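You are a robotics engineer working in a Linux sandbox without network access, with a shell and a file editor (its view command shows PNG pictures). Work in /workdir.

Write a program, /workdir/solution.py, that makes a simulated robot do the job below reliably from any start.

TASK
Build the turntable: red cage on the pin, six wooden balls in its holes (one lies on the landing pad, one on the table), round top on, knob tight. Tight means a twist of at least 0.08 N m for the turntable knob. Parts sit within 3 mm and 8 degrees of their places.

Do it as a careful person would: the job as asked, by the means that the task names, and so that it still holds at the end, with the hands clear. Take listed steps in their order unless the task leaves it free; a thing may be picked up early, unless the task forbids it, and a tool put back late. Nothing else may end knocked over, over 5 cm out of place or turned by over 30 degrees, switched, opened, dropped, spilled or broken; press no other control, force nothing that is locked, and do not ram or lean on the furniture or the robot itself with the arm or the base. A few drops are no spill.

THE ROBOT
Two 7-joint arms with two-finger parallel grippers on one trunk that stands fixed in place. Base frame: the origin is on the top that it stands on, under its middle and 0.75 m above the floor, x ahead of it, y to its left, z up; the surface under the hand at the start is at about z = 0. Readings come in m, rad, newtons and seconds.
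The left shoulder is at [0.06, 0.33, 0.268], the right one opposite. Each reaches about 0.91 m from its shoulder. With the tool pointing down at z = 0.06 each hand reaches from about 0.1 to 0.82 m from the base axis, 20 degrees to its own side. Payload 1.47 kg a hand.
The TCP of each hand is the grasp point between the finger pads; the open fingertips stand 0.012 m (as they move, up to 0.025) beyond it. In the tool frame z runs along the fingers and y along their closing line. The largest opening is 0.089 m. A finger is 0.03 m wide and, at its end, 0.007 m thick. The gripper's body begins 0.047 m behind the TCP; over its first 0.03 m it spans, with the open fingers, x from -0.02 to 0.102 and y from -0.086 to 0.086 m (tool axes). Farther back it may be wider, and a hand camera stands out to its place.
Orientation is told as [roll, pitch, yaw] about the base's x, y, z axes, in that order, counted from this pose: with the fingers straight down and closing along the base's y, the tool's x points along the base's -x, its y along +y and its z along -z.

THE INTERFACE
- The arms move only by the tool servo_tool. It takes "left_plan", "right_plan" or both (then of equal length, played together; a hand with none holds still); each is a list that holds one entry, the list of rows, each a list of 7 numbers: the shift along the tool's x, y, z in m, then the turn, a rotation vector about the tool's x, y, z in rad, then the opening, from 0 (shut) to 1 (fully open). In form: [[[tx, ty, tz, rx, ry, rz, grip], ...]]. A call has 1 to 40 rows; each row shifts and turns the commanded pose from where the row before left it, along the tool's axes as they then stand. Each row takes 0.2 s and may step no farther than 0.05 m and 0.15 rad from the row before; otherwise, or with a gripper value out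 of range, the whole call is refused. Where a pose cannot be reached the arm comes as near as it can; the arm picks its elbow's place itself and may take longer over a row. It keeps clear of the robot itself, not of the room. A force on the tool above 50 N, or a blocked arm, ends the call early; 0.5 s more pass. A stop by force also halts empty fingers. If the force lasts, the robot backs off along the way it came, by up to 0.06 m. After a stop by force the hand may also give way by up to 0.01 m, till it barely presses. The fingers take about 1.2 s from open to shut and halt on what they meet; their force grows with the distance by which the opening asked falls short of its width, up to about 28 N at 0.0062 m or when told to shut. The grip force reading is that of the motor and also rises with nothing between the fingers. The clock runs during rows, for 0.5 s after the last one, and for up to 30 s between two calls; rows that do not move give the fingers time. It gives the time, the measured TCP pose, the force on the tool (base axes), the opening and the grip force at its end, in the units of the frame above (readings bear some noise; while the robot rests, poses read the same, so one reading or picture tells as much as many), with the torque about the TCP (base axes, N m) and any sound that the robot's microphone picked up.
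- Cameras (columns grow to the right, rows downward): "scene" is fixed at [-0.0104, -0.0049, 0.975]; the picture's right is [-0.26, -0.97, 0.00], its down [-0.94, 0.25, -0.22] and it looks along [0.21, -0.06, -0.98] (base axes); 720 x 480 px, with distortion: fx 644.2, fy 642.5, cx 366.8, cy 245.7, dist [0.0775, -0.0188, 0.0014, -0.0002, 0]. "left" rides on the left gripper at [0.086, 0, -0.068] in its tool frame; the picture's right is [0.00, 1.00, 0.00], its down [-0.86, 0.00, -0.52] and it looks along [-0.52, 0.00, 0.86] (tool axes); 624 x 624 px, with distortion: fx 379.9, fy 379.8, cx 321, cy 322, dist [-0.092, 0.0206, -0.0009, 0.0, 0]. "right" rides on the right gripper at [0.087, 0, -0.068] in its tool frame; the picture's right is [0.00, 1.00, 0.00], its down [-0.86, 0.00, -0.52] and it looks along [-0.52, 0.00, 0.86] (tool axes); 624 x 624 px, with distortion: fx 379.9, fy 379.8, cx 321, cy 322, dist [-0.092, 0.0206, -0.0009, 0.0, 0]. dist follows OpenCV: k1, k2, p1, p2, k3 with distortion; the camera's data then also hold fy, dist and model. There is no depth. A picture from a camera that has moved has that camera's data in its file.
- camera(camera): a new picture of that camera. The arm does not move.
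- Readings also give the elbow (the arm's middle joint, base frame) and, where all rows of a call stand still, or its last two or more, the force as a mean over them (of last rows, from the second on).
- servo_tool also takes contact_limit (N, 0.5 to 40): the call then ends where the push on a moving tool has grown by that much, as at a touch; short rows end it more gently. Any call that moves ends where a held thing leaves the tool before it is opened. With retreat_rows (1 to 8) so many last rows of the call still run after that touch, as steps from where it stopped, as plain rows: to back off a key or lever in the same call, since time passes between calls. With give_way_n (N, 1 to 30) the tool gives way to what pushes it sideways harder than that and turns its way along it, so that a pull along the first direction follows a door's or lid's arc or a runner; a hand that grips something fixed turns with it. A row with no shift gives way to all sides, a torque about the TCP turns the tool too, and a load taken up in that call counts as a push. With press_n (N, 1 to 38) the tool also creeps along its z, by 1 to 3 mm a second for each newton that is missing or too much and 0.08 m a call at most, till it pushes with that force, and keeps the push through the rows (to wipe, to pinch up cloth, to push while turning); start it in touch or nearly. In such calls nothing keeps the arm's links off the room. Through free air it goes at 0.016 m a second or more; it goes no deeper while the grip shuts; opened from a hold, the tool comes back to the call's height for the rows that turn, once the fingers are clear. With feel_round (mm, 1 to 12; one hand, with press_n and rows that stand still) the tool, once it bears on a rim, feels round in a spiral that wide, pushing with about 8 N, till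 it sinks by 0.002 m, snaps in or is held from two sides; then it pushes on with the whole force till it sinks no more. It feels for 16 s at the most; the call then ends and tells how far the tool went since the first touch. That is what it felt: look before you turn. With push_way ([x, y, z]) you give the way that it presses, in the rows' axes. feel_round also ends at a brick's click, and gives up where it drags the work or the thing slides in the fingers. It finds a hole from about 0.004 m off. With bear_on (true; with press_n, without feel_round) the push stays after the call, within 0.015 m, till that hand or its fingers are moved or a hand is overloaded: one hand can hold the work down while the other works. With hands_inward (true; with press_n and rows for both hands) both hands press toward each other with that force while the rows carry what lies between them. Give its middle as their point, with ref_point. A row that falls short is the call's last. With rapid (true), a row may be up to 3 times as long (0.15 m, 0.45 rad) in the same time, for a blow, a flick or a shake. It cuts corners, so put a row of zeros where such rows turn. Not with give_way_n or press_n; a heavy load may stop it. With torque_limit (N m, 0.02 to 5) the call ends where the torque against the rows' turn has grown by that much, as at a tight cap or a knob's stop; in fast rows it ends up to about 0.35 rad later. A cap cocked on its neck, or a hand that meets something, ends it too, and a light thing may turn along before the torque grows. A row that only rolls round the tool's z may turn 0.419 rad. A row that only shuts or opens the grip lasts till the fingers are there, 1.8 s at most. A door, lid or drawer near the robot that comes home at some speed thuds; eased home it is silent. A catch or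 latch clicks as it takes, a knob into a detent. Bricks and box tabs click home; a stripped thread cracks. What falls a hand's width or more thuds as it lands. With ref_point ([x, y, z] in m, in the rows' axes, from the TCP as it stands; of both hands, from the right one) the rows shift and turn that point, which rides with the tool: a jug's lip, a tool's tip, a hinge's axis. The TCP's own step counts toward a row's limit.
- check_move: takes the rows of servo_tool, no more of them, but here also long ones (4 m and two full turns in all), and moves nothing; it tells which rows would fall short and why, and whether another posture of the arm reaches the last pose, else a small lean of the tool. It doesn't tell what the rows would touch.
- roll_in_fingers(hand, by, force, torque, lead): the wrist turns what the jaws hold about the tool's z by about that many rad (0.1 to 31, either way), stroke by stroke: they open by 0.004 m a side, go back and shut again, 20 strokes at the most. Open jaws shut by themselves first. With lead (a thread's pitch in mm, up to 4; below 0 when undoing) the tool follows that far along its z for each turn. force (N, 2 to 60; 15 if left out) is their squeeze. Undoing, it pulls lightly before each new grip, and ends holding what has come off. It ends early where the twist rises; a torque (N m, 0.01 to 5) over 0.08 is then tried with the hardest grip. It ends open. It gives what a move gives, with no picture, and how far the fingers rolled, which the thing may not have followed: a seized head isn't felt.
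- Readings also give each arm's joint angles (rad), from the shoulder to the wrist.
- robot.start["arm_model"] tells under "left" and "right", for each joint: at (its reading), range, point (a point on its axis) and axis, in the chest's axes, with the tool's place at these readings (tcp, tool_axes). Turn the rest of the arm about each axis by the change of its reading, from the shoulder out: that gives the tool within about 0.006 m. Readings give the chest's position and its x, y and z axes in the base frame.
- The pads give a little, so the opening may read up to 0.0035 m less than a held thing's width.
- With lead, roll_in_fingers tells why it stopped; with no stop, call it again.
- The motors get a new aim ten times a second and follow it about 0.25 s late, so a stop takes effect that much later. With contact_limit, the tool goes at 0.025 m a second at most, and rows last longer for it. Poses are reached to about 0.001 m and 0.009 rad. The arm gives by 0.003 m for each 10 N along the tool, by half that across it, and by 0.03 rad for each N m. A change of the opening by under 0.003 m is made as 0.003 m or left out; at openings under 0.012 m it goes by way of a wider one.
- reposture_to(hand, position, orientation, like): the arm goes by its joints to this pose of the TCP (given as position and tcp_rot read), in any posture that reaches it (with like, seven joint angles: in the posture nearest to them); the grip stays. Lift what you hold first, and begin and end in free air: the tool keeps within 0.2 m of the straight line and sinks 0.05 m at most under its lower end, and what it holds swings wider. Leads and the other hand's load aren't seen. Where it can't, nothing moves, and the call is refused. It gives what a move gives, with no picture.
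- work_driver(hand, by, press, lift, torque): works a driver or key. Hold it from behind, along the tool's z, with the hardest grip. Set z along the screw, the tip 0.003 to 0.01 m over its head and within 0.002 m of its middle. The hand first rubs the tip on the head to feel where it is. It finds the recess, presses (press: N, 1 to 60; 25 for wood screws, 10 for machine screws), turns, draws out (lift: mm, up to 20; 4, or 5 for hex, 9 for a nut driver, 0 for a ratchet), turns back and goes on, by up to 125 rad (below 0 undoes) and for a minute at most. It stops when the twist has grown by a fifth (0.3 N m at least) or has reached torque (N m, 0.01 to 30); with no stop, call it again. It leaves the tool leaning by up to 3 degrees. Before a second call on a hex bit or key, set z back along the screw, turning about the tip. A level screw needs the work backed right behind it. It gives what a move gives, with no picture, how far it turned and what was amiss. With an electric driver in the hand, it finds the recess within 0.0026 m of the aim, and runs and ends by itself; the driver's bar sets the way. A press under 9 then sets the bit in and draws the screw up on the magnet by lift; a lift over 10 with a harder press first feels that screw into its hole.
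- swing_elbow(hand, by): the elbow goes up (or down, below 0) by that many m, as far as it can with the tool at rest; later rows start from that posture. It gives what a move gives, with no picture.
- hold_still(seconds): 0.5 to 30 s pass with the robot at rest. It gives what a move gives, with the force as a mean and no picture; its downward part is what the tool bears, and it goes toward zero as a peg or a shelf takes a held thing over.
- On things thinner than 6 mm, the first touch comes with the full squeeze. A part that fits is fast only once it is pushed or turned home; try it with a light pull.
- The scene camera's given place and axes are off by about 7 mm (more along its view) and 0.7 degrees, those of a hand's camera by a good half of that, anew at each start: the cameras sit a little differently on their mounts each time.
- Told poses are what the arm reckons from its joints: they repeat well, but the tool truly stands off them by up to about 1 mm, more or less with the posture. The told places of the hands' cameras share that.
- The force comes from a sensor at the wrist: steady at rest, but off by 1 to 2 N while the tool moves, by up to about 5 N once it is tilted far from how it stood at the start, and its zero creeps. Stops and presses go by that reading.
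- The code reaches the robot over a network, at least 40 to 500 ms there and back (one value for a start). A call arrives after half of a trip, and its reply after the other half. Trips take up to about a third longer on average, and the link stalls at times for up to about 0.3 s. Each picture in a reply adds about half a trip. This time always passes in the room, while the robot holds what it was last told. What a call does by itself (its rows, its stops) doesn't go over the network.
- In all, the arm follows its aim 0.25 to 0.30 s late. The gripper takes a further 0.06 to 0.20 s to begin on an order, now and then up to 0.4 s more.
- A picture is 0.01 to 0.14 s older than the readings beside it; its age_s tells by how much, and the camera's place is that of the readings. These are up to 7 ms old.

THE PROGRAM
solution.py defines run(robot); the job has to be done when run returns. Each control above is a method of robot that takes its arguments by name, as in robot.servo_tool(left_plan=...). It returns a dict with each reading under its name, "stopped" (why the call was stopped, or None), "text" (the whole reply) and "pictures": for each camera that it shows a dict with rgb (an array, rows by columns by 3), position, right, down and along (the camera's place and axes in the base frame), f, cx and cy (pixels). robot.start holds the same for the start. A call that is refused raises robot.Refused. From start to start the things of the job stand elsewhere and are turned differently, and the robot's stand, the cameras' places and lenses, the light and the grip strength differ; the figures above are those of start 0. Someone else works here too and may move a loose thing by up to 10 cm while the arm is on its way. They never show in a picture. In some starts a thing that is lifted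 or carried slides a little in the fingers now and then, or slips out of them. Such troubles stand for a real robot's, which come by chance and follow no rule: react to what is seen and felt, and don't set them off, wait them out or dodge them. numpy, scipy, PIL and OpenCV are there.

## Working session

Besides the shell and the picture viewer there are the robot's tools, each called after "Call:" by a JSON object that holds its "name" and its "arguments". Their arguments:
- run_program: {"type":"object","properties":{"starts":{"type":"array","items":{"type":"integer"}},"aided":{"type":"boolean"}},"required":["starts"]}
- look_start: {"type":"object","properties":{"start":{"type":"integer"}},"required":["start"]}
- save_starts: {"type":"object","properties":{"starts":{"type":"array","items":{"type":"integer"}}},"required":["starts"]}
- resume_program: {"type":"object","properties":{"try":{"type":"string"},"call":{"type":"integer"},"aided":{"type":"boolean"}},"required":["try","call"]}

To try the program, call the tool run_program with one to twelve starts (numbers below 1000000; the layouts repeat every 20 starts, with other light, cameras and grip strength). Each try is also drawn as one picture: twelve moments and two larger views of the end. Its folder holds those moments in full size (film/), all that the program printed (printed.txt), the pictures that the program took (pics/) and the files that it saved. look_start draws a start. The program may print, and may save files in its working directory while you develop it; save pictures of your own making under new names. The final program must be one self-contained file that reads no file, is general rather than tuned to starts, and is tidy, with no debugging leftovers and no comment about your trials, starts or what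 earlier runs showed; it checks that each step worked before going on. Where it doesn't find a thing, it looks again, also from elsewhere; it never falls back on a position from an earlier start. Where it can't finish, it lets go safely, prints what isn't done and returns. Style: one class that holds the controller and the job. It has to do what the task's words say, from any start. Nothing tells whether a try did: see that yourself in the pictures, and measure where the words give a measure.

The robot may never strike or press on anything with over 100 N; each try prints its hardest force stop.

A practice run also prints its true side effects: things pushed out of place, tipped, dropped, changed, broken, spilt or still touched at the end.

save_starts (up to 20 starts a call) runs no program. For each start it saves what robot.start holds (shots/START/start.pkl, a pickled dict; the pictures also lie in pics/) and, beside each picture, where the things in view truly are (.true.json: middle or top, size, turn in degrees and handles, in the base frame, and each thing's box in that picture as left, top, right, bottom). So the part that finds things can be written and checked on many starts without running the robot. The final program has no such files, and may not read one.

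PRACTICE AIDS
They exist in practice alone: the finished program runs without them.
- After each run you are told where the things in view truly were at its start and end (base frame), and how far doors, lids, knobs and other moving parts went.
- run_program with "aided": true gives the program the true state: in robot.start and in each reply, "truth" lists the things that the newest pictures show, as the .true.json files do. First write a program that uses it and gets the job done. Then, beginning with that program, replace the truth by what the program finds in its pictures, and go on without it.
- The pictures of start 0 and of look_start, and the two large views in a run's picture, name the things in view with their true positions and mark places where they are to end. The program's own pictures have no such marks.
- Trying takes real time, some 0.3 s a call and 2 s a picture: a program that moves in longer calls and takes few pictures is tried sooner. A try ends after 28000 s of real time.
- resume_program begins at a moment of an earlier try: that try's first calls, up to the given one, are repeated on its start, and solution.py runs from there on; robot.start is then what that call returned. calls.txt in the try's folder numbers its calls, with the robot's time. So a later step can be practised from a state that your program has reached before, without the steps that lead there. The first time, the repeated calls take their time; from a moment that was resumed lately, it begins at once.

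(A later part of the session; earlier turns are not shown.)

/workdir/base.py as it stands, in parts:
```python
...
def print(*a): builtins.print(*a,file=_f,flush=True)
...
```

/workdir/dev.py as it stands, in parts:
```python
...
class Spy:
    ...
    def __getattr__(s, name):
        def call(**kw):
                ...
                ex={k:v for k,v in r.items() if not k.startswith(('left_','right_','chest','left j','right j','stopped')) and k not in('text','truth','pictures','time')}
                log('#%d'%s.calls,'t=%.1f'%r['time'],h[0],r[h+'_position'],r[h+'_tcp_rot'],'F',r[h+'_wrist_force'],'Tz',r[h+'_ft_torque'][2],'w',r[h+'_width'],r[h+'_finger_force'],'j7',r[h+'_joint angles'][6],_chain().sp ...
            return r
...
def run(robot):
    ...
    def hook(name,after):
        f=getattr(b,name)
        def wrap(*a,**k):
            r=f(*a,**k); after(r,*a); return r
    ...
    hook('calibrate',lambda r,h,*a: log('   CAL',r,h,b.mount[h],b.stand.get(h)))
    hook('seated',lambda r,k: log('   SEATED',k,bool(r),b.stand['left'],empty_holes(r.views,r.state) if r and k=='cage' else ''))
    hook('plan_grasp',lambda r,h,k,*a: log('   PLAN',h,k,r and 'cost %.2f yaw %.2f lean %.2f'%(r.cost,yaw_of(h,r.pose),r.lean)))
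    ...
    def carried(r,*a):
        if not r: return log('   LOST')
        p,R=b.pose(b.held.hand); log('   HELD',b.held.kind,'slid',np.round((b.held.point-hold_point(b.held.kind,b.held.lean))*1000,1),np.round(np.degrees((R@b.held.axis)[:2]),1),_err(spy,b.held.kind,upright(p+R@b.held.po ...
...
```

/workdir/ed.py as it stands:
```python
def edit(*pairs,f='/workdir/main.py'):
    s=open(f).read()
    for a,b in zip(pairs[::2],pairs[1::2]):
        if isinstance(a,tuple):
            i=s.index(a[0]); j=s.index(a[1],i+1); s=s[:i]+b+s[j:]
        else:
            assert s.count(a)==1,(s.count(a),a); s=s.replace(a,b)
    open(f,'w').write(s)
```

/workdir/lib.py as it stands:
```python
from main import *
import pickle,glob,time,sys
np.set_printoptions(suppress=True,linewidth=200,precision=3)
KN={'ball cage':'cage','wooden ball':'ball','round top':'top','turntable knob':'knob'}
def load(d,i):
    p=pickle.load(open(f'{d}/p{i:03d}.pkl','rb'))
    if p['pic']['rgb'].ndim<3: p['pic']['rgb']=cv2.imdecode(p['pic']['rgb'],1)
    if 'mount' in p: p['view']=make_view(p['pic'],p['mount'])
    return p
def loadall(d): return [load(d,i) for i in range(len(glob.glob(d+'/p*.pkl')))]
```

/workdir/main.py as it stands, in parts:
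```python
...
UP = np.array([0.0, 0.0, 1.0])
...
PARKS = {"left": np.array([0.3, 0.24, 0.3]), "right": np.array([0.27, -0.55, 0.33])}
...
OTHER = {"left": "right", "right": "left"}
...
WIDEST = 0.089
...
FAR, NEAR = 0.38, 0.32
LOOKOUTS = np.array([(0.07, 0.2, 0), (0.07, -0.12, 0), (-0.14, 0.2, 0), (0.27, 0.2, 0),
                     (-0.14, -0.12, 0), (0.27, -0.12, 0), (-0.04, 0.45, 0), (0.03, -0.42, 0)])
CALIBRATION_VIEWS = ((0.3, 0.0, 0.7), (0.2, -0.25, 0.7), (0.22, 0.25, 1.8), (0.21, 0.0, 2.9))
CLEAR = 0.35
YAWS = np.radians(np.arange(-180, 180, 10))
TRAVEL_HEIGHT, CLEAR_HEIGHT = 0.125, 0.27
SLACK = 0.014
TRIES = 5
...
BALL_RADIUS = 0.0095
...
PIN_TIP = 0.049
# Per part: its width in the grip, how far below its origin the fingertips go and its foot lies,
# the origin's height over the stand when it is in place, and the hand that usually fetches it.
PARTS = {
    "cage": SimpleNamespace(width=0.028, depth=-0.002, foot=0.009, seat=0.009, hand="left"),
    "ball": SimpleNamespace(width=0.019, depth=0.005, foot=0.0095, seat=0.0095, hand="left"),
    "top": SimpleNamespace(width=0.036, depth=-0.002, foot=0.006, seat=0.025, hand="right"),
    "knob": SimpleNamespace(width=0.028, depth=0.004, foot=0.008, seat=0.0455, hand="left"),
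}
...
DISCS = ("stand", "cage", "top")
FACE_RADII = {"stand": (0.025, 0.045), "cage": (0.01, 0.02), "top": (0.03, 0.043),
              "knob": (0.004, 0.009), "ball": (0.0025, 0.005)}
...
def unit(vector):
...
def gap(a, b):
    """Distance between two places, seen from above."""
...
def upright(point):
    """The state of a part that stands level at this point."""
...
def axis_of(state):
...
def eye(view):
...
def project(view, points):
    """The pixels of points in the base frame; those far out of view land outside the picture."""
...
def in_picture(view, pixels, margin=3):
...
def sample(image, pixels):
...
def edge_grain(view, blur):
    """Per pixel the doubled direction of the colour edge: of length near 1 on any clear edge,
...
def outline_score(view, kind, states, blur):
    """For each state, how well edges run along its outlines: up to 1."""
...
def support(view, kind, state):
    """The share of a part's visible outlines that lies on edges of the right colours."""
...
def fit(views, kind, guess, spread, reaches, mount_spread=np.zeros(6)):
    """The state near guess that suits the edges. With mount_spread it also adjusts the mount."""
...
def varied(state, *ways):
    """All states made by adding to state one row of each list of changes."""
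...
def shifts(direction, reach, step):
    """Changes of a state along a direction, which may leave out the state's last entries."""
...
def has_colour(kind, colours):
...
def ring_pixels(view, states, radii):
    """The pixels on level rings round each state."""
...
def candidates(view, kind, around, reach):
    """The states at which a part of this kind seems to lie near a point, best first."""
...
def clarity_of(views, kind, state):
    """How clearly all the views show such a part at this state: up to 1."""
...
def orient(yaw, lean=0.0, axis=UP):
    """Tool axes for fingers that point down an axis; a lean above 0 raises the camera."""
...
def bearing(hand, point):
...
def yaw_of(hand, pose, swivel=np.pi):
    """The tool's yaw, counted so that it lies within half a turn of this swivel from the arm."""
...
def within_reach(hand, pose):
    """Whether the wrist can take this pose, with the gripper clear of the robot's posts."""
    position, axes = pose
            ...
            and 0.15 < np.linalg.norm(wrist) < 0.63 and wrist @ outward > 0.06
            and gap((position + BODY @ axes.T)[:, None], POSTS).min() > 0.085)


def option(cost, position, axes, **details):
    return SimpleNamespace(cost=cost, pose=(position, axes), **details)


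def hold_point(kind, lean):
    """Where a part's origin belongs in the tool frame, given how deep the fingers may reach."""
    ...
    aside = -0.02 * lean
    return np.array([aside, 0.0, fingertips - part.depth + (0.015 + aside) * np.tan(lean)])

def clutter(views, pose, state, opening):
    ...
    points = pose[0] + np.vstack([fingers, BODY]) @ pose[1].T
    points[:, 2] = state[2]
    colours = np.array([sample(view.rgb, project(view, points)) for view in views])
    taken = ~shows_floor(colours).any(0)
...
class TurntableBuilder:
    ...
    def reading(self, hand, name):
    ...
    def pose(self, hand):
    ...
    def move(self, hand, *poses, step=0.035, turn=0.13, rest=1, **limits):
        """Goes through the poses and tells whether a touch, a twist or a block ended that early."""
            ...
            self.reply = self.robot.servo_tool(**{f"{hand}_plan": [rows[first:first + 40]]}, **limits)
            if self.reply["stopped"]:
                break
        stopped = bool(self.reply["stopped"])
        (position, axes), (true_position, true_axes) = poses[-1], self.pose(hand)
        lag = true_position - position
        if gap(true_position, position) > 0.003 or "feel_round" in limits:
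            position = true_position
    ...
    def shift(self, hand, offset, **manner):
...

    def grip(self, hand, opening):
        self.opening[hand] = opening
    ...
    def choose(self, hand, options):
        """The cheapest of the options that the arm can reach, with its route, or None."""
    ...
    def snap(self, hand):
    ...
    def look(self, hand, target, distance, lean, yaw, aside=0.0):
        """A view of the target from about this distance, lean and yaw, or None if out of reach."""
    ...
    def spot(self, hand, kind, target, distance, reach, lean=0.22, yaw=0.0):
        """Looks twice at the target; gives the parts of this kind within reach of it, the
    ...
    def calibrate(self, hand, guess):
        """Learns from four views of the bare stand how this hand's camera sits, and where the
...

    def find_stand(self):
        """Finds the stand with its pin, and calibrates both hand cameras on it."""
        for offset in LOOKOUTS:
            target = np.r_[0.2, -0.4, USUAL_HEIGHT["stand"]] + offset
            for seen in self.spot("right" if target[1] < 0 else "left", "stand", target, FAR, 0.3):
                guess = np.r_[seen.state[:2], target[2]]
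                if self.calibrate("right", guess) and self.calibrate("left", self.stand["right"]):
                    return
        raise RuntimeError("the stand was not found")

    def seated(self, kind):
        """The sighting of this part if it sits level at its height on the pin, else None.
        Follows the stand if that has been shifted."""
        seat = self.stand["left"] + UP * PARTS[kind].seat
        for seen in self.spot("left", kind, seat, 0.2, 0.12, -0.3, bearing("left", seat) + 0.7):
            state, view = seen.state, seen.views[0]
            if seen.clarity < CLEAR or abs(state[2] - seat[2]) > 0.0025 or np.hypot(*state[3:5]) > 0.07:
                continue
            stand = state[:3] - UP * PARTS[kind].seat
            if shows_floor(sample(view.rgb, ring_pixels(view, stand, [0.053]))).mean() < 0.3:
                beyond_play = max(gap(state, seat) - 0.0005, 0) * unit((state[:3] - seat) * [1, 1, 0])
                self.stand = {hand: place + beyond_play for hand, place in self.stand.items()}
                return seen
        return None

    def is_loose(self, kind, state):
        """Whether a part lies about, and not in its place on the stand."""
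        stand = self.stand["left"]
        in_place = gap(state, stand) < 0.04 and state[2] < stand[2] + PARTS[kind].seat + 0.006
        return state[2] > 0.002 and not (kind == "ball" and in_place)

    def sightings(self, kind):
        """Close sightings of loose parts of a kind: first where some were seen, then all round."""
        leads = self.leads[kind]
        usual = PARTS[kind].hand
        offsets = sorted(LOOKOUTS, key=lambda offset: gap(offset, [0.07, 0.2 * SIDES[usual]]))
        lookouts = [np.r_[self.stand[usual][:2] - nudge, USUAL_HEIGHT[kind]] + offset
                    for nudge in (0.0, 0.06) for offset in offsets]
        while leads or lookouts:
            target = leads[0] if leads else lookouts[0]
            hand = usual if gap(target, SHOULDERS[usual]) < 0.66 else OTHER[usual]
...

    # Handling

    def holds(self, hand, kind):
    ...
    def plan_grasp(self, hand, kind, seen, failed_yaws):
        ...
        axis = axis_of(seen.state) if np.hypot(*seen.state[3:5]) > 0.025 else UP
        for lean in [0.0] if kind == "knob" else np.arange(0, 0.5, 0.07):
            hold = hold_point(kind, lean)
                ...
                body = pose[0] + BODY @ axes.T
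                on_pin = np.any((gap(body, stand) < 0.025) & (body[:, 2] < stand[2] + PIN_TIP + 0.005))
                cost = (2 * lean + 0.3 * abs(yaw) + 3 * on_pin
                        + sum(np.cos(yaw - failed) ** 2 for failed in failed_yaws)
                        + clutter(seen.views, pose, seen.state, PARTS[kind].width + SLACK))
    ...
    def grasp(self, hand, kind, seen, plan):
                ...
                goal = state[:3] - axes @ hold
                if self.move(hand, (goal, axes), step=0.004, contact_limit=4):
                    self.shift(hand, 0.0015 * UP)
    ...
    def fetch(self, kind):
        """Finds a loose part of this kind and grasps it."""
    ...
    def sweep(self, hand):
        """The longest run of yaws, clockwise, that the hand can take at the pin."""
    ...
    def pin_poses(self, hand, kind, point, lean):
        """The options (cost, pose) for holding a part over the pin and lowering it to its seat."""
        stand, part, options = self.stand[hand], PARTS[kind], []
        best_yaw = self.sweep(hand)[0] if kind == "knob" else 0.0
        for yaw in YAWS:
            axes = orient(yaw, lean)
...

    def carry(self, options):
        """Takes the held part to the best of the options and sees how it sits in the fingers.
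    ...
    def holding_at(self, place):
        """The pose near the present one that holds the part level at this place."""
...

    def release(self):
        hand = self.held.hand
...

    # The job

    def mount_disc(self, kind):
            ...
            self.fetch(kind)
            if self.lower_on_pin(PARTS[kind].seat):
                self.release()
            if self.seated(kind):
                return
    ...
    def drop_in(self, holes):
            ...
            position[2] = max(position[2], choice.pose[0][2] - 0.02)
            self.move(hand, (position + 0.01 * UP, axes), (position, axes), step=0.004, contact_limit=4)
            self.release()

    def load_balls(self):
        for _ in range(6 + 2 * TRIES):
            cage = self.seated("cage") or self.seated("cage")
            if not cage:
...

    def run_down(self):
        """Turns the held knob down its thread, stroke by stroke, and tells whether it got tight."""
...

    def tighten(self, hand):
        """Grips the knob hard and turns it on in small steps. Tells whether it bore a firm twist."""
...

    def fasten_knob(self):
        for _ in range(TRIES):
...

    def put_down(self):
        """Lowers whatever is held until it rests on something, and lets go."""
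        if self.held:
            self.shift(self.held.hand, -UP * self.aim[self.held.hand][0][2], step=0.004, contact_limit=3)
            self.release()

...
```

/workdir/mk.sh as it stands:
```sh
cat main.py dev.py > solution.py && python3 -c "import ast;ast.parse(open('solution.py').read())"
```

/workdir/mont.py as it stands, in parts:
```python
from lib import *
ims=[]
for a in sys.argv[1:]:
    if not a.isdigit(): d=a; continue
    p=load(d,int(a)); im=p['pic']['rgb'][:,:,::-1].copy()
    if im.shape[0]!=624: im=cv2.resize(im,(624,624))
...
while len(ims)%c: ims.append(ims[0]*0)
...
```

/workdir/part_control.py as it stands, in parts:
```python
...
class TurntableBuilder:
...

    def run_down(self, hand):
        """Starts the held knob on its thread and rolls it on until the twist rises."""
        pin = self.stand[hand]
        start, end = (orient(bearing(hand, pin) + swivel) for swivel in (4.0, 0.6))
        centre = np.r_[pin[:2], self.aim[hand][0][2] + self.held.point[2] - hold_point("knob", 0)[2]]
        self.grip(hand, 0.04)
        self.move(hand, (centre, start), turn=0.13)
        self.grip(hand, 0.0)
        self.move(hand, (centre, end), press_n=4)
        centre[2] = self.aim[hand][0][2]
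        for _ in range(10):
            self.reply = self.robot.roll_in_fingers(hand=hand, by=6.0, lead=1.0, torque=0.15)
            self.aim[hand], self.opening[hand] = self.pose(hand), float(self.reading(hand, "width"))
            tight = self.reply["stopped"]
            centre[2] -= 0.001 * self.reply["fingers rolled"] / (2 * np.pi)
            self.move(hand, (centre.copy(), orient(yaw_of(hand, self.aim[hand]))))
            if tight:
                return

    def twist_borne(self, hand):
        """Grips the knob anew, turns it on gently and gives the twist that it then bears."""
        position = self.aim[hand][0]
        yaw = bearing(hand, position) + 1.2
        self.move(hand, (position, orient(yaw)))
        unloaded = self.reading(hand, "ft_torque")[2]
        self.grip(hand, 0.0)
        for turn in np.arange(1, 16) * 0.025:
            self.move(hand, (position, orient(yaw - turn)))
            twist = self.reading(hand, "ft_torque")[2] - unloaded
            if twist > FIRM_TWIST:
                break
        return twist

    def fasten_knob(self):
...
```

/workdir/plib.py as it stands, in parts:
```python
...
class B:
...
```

```bash
cd /workdir && cp main.py main_v1.py && python3 - <<'EOF'
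from ed import edit
edit(('def likeness(','def candidates('),'''def roundness(view, states):
    """For each state, how much the picture is shaded like a ball lit from some side: up to 1."""
    middle = states[:, None, :3]
    first, second = across(unit(eye(view) - middle))
    points = middle + BALL_RADIUS * (SPOTS[:, :1] * first + SPOTS[:, 1:] * second)
    shade = sample(view.rgb, project(view, points)).mean(-1) + 1
    shade = shade / shade.mean(-1, keepdims=True) - 1
    normals = np.c_[SPOTS, np.sqrt(1 - (SPOTS ** 2).sum(-1))]
    lit = np.maximum(normals @ normals.T, 0) ** 1.5
    match = (shade @ unit(lit - lit.mean(-1, keepdims=True)).T).max(-1)
    return 1 - np.sqrt(1 - match ** 2 / ((shade ** 2).sum(-1) + 0.012))


def shape_score(view, kind, states):
    """For each state, how well the picture shows the part's shape there: up to about 1."""
    if kind in DISCS:
        return outline_score(view, kind + " rim", states, 3.0)
    sharp = outline_score(view, kind, states, 0.7)
    if kind == "ball":
        return (sharp + outline_score(view, kind, states, 1.0)) / 2 + roundness(view, states) - 0.8
    marks = sample(edge_grain(view, 0.7), ring_pixels(view, states, FACE_RADII[kind]))
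    return sharp - np.linalg.norm(marks, axis=-1).mean(-1)


def likeness(view, kind, states):
    """The shape's score for each state where the part's colour shows, and 0 elsewhere."""
    fits = in_picture(view, project(view, states[:, :3]))
    face = sample(view.rgb, ring_pixels(view, states[fits], FACE_RADII[kind]))
    coloured = has_colour(kind, face).mean(-1) > 0.6
    if kind == "knob":
        around = sample(view.rgb, ring_pixels(view, states[fits], [0.022]))
        coloured &= np.median(around.sum(-1), axis=-1) > 1.15 * np.median(face.sum(-1), axis=-1)
    fits[fits] = coloured
    scores = np.zeros(len(states))
    scores[fits] = shape_score(view, kind, states[fits])
    return scores


''',
'''    axis = unit(eye(view) - middle) if kind == "ball" else axis_of(state)[..., None, :]
    second = unit(np.cross(axis, [1.0, 0.0, 0.0]))
    first = np.cross(second, axis)
''','''    axis = unit(eye(view) - middle) if kind == "ball" else axis_of(state)[..., None, :]
    first, second = across(axis)
''',
'''def make_view(''','''def across(axis):
    """Two directions at right angles to an axis and to each other."""
    second = unit(np.cross(axis, [1.0, 0.0, 0.0]))
    return np.cross(second, axis), second


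def make_view(''',
'''USUAL_HEIGHT = {''','''SPOTS = 0.28 * np.array([(x, y) for x in range(-3, 4) for y in range(-3, 4) if x * x + y * y <= 9])
USUAL_HEIGHT = {''',
('def best_of(','def clarity_of('),'''def best_of(views, kind, states):
    return states[sum(shape_score(view, kind, states) for view in views).argmax()]


def measure(views, kind, guess, leeway, most_tilt=0.4):
    """The state of a part near guess; leeway lists (direction, how far off it may be that way)."""
    pixel = np.linalg.norm(guess[:3] - eye(views[0])) / views[0].focal[0]
    step = pixel * (4.0 if kind in DISCS else 1.2)
    ways = [shifts(direction, reach, step) for direction, reach in leeway]
    if kind not in DISCS:
        state = best_of(views, kind, varied(guess, *ways))
        return fit(views, kind, state, [0.003, 0.003, 0.003, 0, 0, 0], (1.5, 1.5))
    tilt = 0.0 if kind == "stand" else most_tilt
    ways += [shifts([0, 0, 0, 1], tilt, 0.1), shifts([0, 0, 0, 0, 1], tilt, 0.1)]
    state = best_of(views, kind, varied(guess, *ways))
    state = fit(views, kind + " rim", state, [0.01, 0.01, 0.01, tilt, tilt, 0], (6, 3))
    if kind == "cage":
        turns = varied(state, shifts([0, 0, 0, 0, 0, 1], 0.52, 0.03))
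        state = turns[sum(outline_score(view, kind, turns, 1.5) for view in views).argmax()]
    return fit(views, kind, state, [0.01, 0.01, 0.01, tilt, tilt, 0.2 * (kind == "cage")], (4, 2))


''',
'''def shows_floor(''','''def find_parts(views, kind, around, reach):
    """The sightings of a kind of part that two views give within reach of a point, clearest first."""
    sightings = []
    for first, second in (views, views[::-1]):
        for guess in candidates(first, kind, around, reach):
            sight = guess[:3] - eye(first)
            if all(np.linalg.norm(np.cross(seen.state[:3] - guess[:3], unit(sight))) > 0.008
                   for seen in sightings):
                play = 0.008 * np.linalg.norm(sight)
                state = measure([first, second], kind, guess,
                                [(unit(sight), 0.03), ([1, 0], play), ([0, 1], play)])
                clarity = clarity_of(views, kind, state)
                if clarity > CLEAR[kind] - 0.1 and all(gap(state, seen.state) > 0.01 for seen in sightings):
                    sightings.append(SimpleNamespace(state=state, clarity=clarity, views=views))
    return sorted(sightings, key=lambda seen: -seen.clarity)


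def shows_floor(''',
'CLEAR = 0.35\n','',
'USUAL_HEIGHT = {','CLEAR = {"stand": 0.4, "cage": 0.5, "top": 0.55, "knob": 0.35, "ball": 0.33}\nUSUAL_HEIGHT = {',
('        target = target[:3]\n        views = [self.look','    def calibrate('),'''        first = self.look(hand, target[:3], distance, lean, yaw, -0.17)
        second = first and self.look(hand, target[:3], distance, lean, yaw, 0.17)
        return find_parts([first, second], kind, target[:3], reach) if second else []

''')
EOF
cat > t11.py <<'EOF'
from lib import *
import re,main
kind=sys.argv[1]; main.CLEAR[kind]-=0.1; every=int(sys.argv[2])
R={};t0=time.time();n=0
for d in sys.argv[3:]:
    log=open(d+'/log.txt').read()
    for m in list(re.finditer(r'SPOT '+kind+r' \[(.*?)\] ([\d.]+) pics (\d+) (\d+)',log))[::every]:
        a,b=load(d,int(m[3])),load(d,int(m[4])); tg=np.array(m[1].split(),float)
        if a['cam']!=b['cam'] or not 0.03<np.linalg.norm(eye(a['view'])-eye(b['view']))<0.25: continue
        views=[a['view'],b['view']]; reach=0.3 if m[2]=='0.38' else 0.12; n+=1
        S=find_parts(views,kind,tg,reach)
        T=[np.array(t['centre']) for p in(a,b) for t in p['truth'] or [] if KN.get(t['name'])==kind]+[np.ones(3)*9]
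        for s in S:
            e=min((s.state[:3]-t for t in T),key=np.linalg.norm)
            if kind=='ball' and gap(s.state,a['stand']['left'])<0.05: continue
            ok=bool(np.linalg.norm(e)<0.009); lk=np.mean([likeness(v,kind,s.state[None])[0] for v in views]); su=np.mean([support(v,kind,s.state) for v in views])
            R.setdefault((m[2],ok),[]).append((lk,su,np.hypot(*e[:2])*1e3,abs(e[2])*1e3))
            if ok!=(s.clarity>main.CLEAR[kind]+(0.12 if ok else 0.05)): print(d,m[3],ok,s.state[:3],'%.2f %.2f'%(lk,su))
        for i,t in enumerate(T[:-1]):
            if t[2]<0.04 and any((t==u).all() for u in T[:i]) and abs(t-tg)[:2].max()<reach and not any(np.linalg.norm(s.state[:3]-t)<0.009 for s in S): print('MISS',d,m[3],t)
print('s per pair',(time.time()-t0)/n)
np.set_printoptions(precision=2)
for k in sorted(R):
    a=np.array(R[k]); print(k,len(a),'like',np.percentile(a[:,0],[0,10,50,90,100]),'sup',np.percentile(a[:,1],[0,10,50,90,100]),*(('xy',np.percentile(a[:,2],[50,90,100]),'z',np.percentile(a[:,3],[50,90,100])) if k[1] else ()))
EOF
export OMP_NUM_THREADS=1; python3 t11.py ball 2 runs/014_start0 runs/009_start3 > my/a.txt & python3 t11.py ball 4 runs/014_start17 runs/014_start19 > my/b.txt; wait; cat my/a.txt my/b.txt
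```

```text
runs/014_start0 132 True [ 0.212 -0.044  0.017] 0.27 0.34
runs/009_start3 20 False [ 0.307 -0.2   -0.008] 0.30 0.36
s per pair 1.5118809789419174
('0.25', True) 4 like [0.53 0.55 0.61 0.64 0.64] sup [0.75 0.76 0.81 0.87 0.88] xy [0.2  0.29 0.32] z [0.97 1.01 1.01]
('0.32', True) 13 like [0.51 0.51 0.53 0.56 0.63] sup [0.62 0.65 0.73 0.78 0.79] xy [0.84 0.98 1.18] z [1.66 2.59 3.39]
('0.38', False) 1 like [0.3 0.3 0.3 0.3 0.3] sup [0.36 0.36 0.36 0.36 0.36]
('0.38', True) 14 like [0.27 0.46 0.51 0.54 0.61] sup [0.34 0.47 0.73 0.81 0.82] xy [0.92 1.12 2.16] z [0.72 3.25 4.92]
MISS runs/014_start17 104 [ 0.21  -0.042  0.014]
runs/014_start17 112 False [ 0.258 -0.215  0.002] 0.30 0.57
MISS runs/014_start17 120 [ 0.21  -0.042  0.014]
MISS runs/014_start17 158 [ 0.21  -0.042  0.014]
s per pair 1.5970913117582148
('0.32', True) 17 like [0.45 0.51 0.55 0.59 0.67] sup [0.45 0.66 0.71 0.75 0.84] xy [0.82 1.93 2.47] z [0.92 2.48 3.1 ]
('0.38', False) 4 like [0.25 0.26 0.27 0.29 0.3 ] sup [0.27 0.31 0.4  0.52 0.57]
('0.38', True) 18 like [0.38 0.43 0.5  0.61 0.65] sup [0.53 0.55 0.73 0.83 0.85] xy [1.19 2.05 2.21] z [0.56 2.19 4.05]
```

```bash
cd /workdir && python3 - <<'EOF'
from ed import edit
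edit('"ball": 0.33}','"ball": 0.36}',
('LOOKOUTS = ','CALIBRATION_VIEWS'),'''LOOKOUTS = np.array([(0.07, 0.2, 0), (0.07, -0.12, 0), (0.0, 0.0, 0.045), (0.0, 0.35, 0),
                     (0.22, 0.1, 0), (0.22, -0.2, 0), (0.03, -0.36, 0)])
''',
'TRAVEL_HEIGHT, CLEAR','LEANS = np.arange(-7, 10) * 0.07\nTRAVEL_HEIGHT, CLEAR',
'''"""Whether the wrist can take this pose, with the gripper clear of the robot's posts."""''',
'''"""Whether the wrist can take this pose, clear of the robot's posts and of the parked hand."""''',
'''POSTS).min() > 0.085)
''','''POSTS).min() > 0.085
            and gap(position, PARKS[OTHER[hand]]) > 0.24)


def hand_for(place):
    return "left" if place[1] > -0.2 else "right"
''',
'(0.015 + aside) * np.tan(lean)','(0.015 - abs(aside)) * np.tan(abs(lean))',
('    points[:, 2] = state[2]\n','\n\nclass '),'''    weights = np.where(points[:, 2] < 0.06, 3.0, 0.5)
    points[:, 2] = state[2]
    colours = np.array([sample(view.rgb, project(view, points)) for view in views])
    taken = ~shows_floor(colours).any(0)
    dark = taken & (colours.max((0, 2)) < 70)
    return 3 * taken[:12].mean() + (weights * taken + 4 * dark)[12:].mean()
''',
'''    def grip(self, hand, opening):''','''    def steer(self, hand, pose, **manner):
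        """A move that makes up for how far the arm now stands off its aim."""
        lag = self.aim[hand][0] - self.pose(hand)[0]
        return self.move(hand, (pose[0] + lag, pose[1]), **manner)

    def pressing(self, hand, force):
        """The settings for pushing down with this force, allowing for the unloaded sensor's drift."""
        return {"press_n": max(1.0, force + self.reading(hand, "wrist_force")[2]),
                "push_way": (-self.aim[hand][1][2]).tolist()}

    def grip(self, hand, opening):''',
('    def find_stand(','    # Handling'),'''    def find_stand(self):
        """Finds the stand with its pin, and calibrates both hand cameras on it."""
        for offset in LOOKOUTS:
            target = np.r_[offset[:2] + [0.2, -0.42], USUAL_HEIGHT["stand"]]
            for seen in self.spot(hand_for(target), "stand", target, FAR, 0.3):
                guess = np.r_[seen.state[:2], target[2]]
                if self.calibrate("right", guess) and self.calibrate("left", self.stand["right"]):
                    return
        raise RuntimeError("the stand was not found")

    def seated(self, kind, proud=0.0):
        """The sighting of this part if it sits level on the pin, at most so far above its seat,
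        else None. Follows the stand if that has been shifted."""
        seat = self.stand["left"] + UP * PARTS[kind].seat
        for swivel in (0.7, 2.2):
            for seen in self.spot("left", kind, seat, 0.2, 0.12, -0.3, bearing("left", seat) + swivel):
                state, view = seen.state, seen.views[0]
                board = ring_pixels(view, np.r_[state[:2], self.stand["left"][2]], [0.053])
                if (seen.clarity > CLEAR[kind] and -0.0025 < state[2] - seat[2] < 0.0025 + proud
                        and np.hypot(*state[3:5]) < 0.07
                        and shows_floor(sample(view.rgb, board)).mean() < 0.3):
                    shifted = max(gap(state, seat) - 0.0005, 0) * unit((state[:3] - seat) * [1, 1, 0])
                    self.stand = {hand: place + shifted for hand, place in self.stand.items()}
                    return seen
        return None

    def is_loose(self, kind, state):
        """Whether a part lies about, and is not a ball or a hole in the mounted cage."""
        stand = self.stand["left"]
        in_cage = gap(state, stand) < 0.05 and state[2] < stand[2] + PARTS[kind].seat + 0.006
        return state[2] > 0.002 and not (kind == "ball" and in_cage)

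    def sightings(self, kind):
        """Close sightings of loose parts of a kind: first where some were seen, then all round."""
        leads = self.leads[kind]
        offsets = sorted(LOOKOUTS, key=lambda offset: gap(offset, LOOKOUTS[PARTS[kind].lookout]))
        lookouts = [(np.r_[self.stand["left"][:2], USUAL_HEIGHT[kind]] + offset, yaw)
                    for yaw in (0.0, 1.2) for offset in offsets]
        yaw = 0.0
        while leads or lookouts:
            if not leads:
                target, yaw = lookouts.pop(0)
                found = self.spot(hand_for(target), kind, target, FAR, 0.3, yaw=yaw)
                leads += [seen.state for seen in found if self.is_loose(kind, seen.state)]
                continue
            target = leads.pop(0)
            found = [seen for seen in self.spot(hand_for(target), kind, target, NEAR, 0.12, yaw=yaw)
                     if seen.clarity > CLEAR[kind] and self.is_loose(kind, seen.state)]
            if found:
                seen = min(found, key=lambda seen: gap(seen.state, target))
                leads[:] = [lead for lead in leads if gap(lead, seen.state) > 0.015]
                if gap(seen.state, target) < 0.03:
                    yield hand_for(target), seen
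                else:
                    leads.insert(0, seen.state)

''',
'''hand="left"),
    "ball"''','''lookout=0),
    "ball"''','seat=0.0095, hand="left"','seat=0.0095, lookout=0','hand="right")','lookout=1)','seat=0.0455, hand="left"','seat=0.0455, lookout=0',
'and the hand that usually fetches it','and the lookout to search first',
'else np.arange(0, 0.5, 0.07):','else LEANS:',
('                on_pin = np.any','                        + sum(np.cos'),'''                clear = np.where(gap(body, stand) < 0.025, PIN_TIP, PARTS["top"].seat) + 0.005
                on_stand = np.any((gap(body, stand) < 0.065) & (body[:, 2] < stand[2] + clear))
                cost = (max(2 * lean, -4 * lean) + 0.3 * abs(yaw) + 3 * on_stand
''',
'if self.move(hand, (goal, axes), step=0.004, contact_limit=4):','if self.steer(hand, (goal, axes), step=0.004, contact_limit=4):',
'''        best_yaw = self.sweep(hand)[0] if kind == "knob" else 0.0
''','''        best_yaw = max(self.sweep(hand), default=0.0) if kind == "knob" else 0.0
''',
'''    def carry(self, options):''','''    def still_held(self):
        """Whether the part is still in the fingers. If not, notes where to look for it."""
        hand, kind = self.held.hand, self.held.kind
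        if self.reply["stopped"]:
            self.grip(hand, 0.0)
        if not self.holds(hand, kind):
            self.leads[kind].insert(0, upright([*self.pose(hand)[0][:2], USUAL_HEIGHT[kind]]))
            self.held = None
        return self.held is not None

    def carry(self, options):''',
'''        if self.reply["stopped"]:
            self.grip(held.hand, 0.0)
        if not self.holds(held.hand, held.kind):
            self.held = None
            return None
''','''        if not self.still_held():
            return None
''',
('    def release(self):','    # The job'),'''    def release(self, hand):
        self.grip(hand, min(self.reading(hand, "width") + 0.007, WIDEST))
        self.held = None
        self.shift(hand, 0.06 * UP)

    def lower_on_pin(self, height):
        """Brings the held part down the pin to about this height over the stand, feeling for the
        hole where it catches. Tells whether it got there."""
        held = self.held
        hand, stand = held.hand, self.stand[held.hand]
        for _ in range(3):
            if not self.carry(self.pin_poses(hand, held.kind, held.point, held.lean)):
                return False
            for above in (0.007, 0.003):
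                self.steer(hand, self.holding_at(stand + UP * (PIN_TIP + PARTS[held.kind].foot + above)),
                           contact_limit=4)
            low, push = self.holding_at(stand + UP * height)[0][2], self.pressing(hand, 5)
            for coaxing in (push, dict(push, feel_round=4), dict(push, feel_round=4), None):
                self.shift(hand, UP * (low - 0.002 - self.pose(hand)[0][2]), step=0.002, contact_limit=4)
                if not self.still_held():
                    return False
                if self.pose(hand)[0][2] < low + 0.003:
                    return True
                if coaxing:
                    self.move(hand, self.aim[hand], rest=4, **coaxing)
        raise RuntimeError(f"the {held.kind} does not go on the pin")

''',
'''            if self.lower_on_pin(PARTS[kind].seat):
                self.release()
''','''            if self.lower_on_pin(PARTS[kind].seat):
                self.release(self.held.hand)
''',
'''            self.move(hand, (position + 0.01 * UP, axes), (position, axes), step=0.004, contact_limit=4)
            self.release()
''','''            if not self.steer(hand, (position + 0.01 * UP, axes), contact_limit=4):
                self.steer(hand, (position, axes), step=0.004, contact_limit=4)
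            self.release(hand)
''',
'self.seated("cage") or self.seated("cage")','self.seated("cage")',
('    def run_down(self):','    def tighten('),'''    def stroke(self, hand, point, push):
        """Turns the gripped knob, which lies at this point of the tool, as far as the wrist goes.
        Tells whether it resisted."""
        position, axes = self.aim[hand]
        knob, start = position + axes @ point, yaw_of(hand, self.aim[hand])
        poses = [(knob - orient(yaw) @ point, orient(yaw)) for yaw in self.sweep(hand) if yaw < start]
        return self.move(hand, self.aim[hand], *poses, torque_limit=0.1, **push)

    def start_knob(self):
        """Sets the knob on the pin's thread and gives it a first turn."""
        for _ in range(TRIES):
            self.fetch("knob")
            hand = self.held.hand
            push = self.pressing(hand, 3)
            if self.lower_on_pin(PIN_TIP + 0.003):
                self.stroke(hand, self.held.point, push)
                self.release(hand)
            if self.seated("knob", proud=0.006):
                return
        raise RuntimeError("the knob does not take the thread")

''',
('    def fasten_knob(self):','    def put_down('),'''    def run_down(self, hand):
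        """Turns the knob down its thread, stroke by stroke, and tells whether it got tight."""
        knob, point, axes = PARTS["knob"], hold_point("knob", 0.0), orient(self.sweep(hand)[0])
        centre = self.stand[hand] + UP * (knob.seat + point[2] + 0.002)
        approach = self.choose(hand, [option(0.0, centre + 0.03 * UP, axes)])
        if approach is None:
            return False
        self.opening[hand] = knob.width + SLACK
        self.move(hand, *approach.route)
        resists = False
        for _ in range(24):
            self.steer(hand, (centre, axes), contact_limit=4)
            push = self.pressing(hand, 3)
            self.grip(hand, knob.width - 0.004)
            if not self.holds(hand, "knob"):
                break
            if resists and self.tighten(hand):
                return True
            resists = self.stroke(hand, point, push)
            self.grip(hand, knob.width + SLACK)
            self.steer(hand, (centre + 0.004 * UP, axes))
        return False

    def fasten_knob(self):
        self.start_knob()
        for _ in range(3):
            tight = self.run_down("left")
            self.release("left")
            if self.seated("knob") and tight:
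                return
        raise RuntimeError("the knob does not get tight")

''',
'''step=0.004, contact_limit=3)
            self.release()''','''step=0.004, contact_limit=3)
            self.release(self.held.hand)''')
edit("hook('seated',lambda r,k:","hook('still_held',lambda r: r or log('   LOST!'))\n    hook('seated',lambda r,k:",
"if not r: return log('   LOST')","if not r: return",
"r['stopped'][:130]","r['stopped'][:200]",
"        def wrap(*a,**k):","        def wrap(*a,**k):",f='/workdir/dev.py')
EOF
sh mk.sh; python3 - <<'EOF'
from lib import *
p=load('runs/014_start17',209); print(p['tag'])
EOF
python3 mont.py runs/014_start17 208 209
```

```text
snap<carry<lower_on_pin<fasten_knob
```

View /workdir/my/m.png

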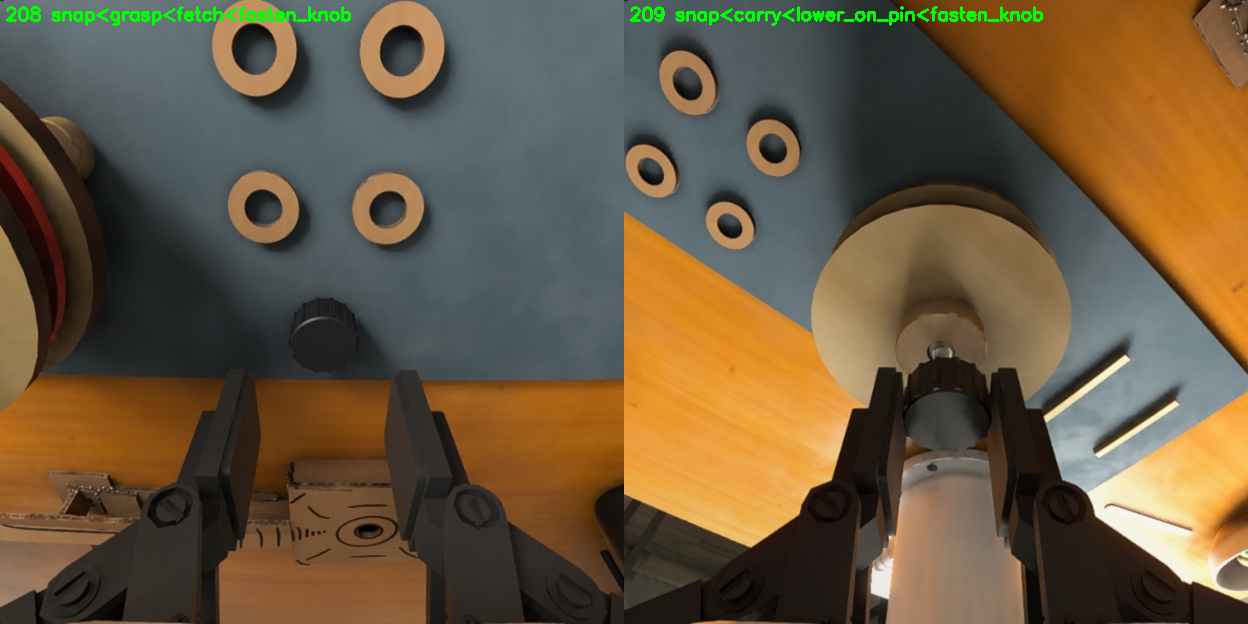

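```bash
cd /workdir && python3 - <<'EOF'
from ed import edit
edit(('        """Whether a part lies about, and is not a ball','    def sightings('),'''        """Whether a part lies about. A ball in the cage and the knob on its thread do not."""
        seat = self.stand["left"] + UP * PARTS[kind].seat
        in_place = gap(state, seat) < {"ball": 0.05, "knob": 0.008}.get(kind, 0.0)
        return state[2] > (seat[2] + 0.007 if in_place else 0.002)

''',
('''        view = self.snap(held.hand)
        guess''','        held.point, held.axis ='),'''        state = measure_held(self.snap(held.hand), held.kind, position + axes @ held.point, axes[:, 1])
''',
'''def clarity_of(''','''def measure_held(view, kind, expected, closing):
    """The state of a part between fingers that close along a line; it may have slid in them."""
    sight = unit(expected - eye(view))
    leeway = [(np.cross(sight, closing), 0.01), (closing, 0.001), (sight, 0.001 if kind == "ball" else 0.007)]
    state = measure([view], kind, upright(expected), leeway, most_tilt=0.3)
    return state if support(view, kind, state) > CLEAR[kind] - 0.05 else upright(expected)


def clarity_of(''')
EOF
cat > t12.py <<'EOF'
from lib import *
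import re,main
for k in main.CLEAR: main.CLEAR[k]=0
for d in sys.argv[2:]:
    log=open(d+'/log.txt').read()
    for m in re.finditer(r'PLAN \w+ (\w+) cost.*? lean ([-\d.]+)(?:(?!PLAN).)*?pic (\d+) (\w+) snap<carry',log,re.S):
        kind=m[1]
        if kind not in sys.argv[1]: continue
        p=load(d,int(m[3])); h=p['cam']; pos=np.array(p[h+'_position']); ax=Rotation.from_euler('xyz',p[h+'_tcp_rot']).as_matrix()@orient(0.0)
        ex=pos+ax@hold_point(kind,float(m[2])); s=measure_held(p['view'],kind,ex,ax[:,1])
        T=[np.array(t['centre']) for t in p['truth'] or [] if KN.get(t['name'])==kind]+[np.ones(3)]
        print(d[5:],m[3],kind,'slid',(1e3*ax.T@(s[:3]-ex)).round(1),'err',(1e3*min((s[:3]-t for t in T),key=np.linalg.norm)).round(1),'sup %.2f'%support(p['view'],kind,s))
EOF
python3 t12.py knob,ball runs/009* runs/01[0-3]* runs/014_start17 runs/014_start0
```

```text
014_start17 25 ball slid [-1.9 -0.6  2.8] err [ 0.2 -1.7  0. ] sup 0.98
014_start17 31 ball slid [ 0.8 -0.9 -0.2] err [ 0.  -1.   0.6] sup 1.00
014_start17 43 ball slid [-0.  -1.2 -2. ] err [ 0.1 -1.1  0.5] sup 0.92
014_start17 65 ball slid [ 0.2 -0.7  0.3] err [ 0.4 -0.5  1.1] sup 0.98
014_start17 79 ball slid [-0.9 -1.2 -1.1] err [ 0.2 -0.7  1.1] sup 0.96
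014_start17 193 ball slid [-0.6  0.6  0.5] err [-0.9 -0.5  0.3] sup 0.94
014_start17 209 knob slid [ 1.2  0.1 -0. ] err [-0.7 -0.6  0.5] sup 0.75
014_start17 220 knob slid [ 2.   0.6 -7.2] err [0.4 0.4 2.3] sup 0.67
014_start0 25 ball slid [-1.7 -0.9 -1.5] err [ 1.5 -1.  -0.1] sup 0.94
014_start0 33 ball slid [-1.6 -1.  -0.4] err [ 1.5 -1.1 -0.8] sup 0.98
014_start0 41 ball slid [ 1.2 -0.6 -2. ] err [ 1.  -1.1  0.8] sup 0.67
014_start0 53 ball slid [-2.2 -0.5 -0.6] err [ 1.9  2.4 -2.5] sup 0.60
014_start0 95 ball slid [-1.7 -0.4 -0.6] err [ 1.5 -1.6  0.1] sup 0.94
014_start0 155 ball slid [-1.4 -0.6  0. ] err [ 1.  -1.3 -0. ] sup 0.90
```

```bash
cd /workdir && sh mk.sh && cat > sm.py <<'EOF'
# one-line story of each run
import re,sys
for d in sys.argv[1:]:
    out=[];L=open(d+'/log.txt').read()
    for l in L.splitlines():
        w=l.split()
        if not w: continue
        if w[0]=='SPOT' and '] 0.2 ' not in l: out.append(w[1][0].upper() if '0.38 pics' in l else w[1][0])
        elif w[0]=='PLAN' and 'None' in l: out.append(' NOPLAN ')
        elif w[0]=='GRASP': out.append('+' if w[2]=='True' else ' NOGRASP@%s '%n)
        elif w[0]=='LOST!': out.append(' LOST@%s '%n)
        elif w[0]=='SEATED': out.append('. ' if w[2]=='True' else ' UNSEATED@%s '%n)
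        elif w[0]=='CAL' and w[1]=='False': out.append(' NOCAL ')
        elif w[0]=='HELD' and max(abs(float(x)) for x in re.search(r'slid \[(.*?)\]',l)[1].split())>3.5: out.append('~')
        elif w[0][0]=='#':
            n=w[0][1:]
            if 'feel_round' in l: out.append('(feel)')
            elif 'press_n' in l and 'lower_on' in l: out.append('(push)')
            if re.search('passed its limit|blocked|leant',l): out.append(' HIT@%s '%n)
            if 'sound' in l or 'heard' in l: out.append(' SOUND@%s '%n)
    print(d[5:],''.join(out),'| cf',L.count('CHECKFAIL'),re.sub(r'\.\d+','',L.splitlines()[-1][4:]),'|',open(d+'/printed.txt').read().strip()[:100])
EOF
```

```text
(no output)
```

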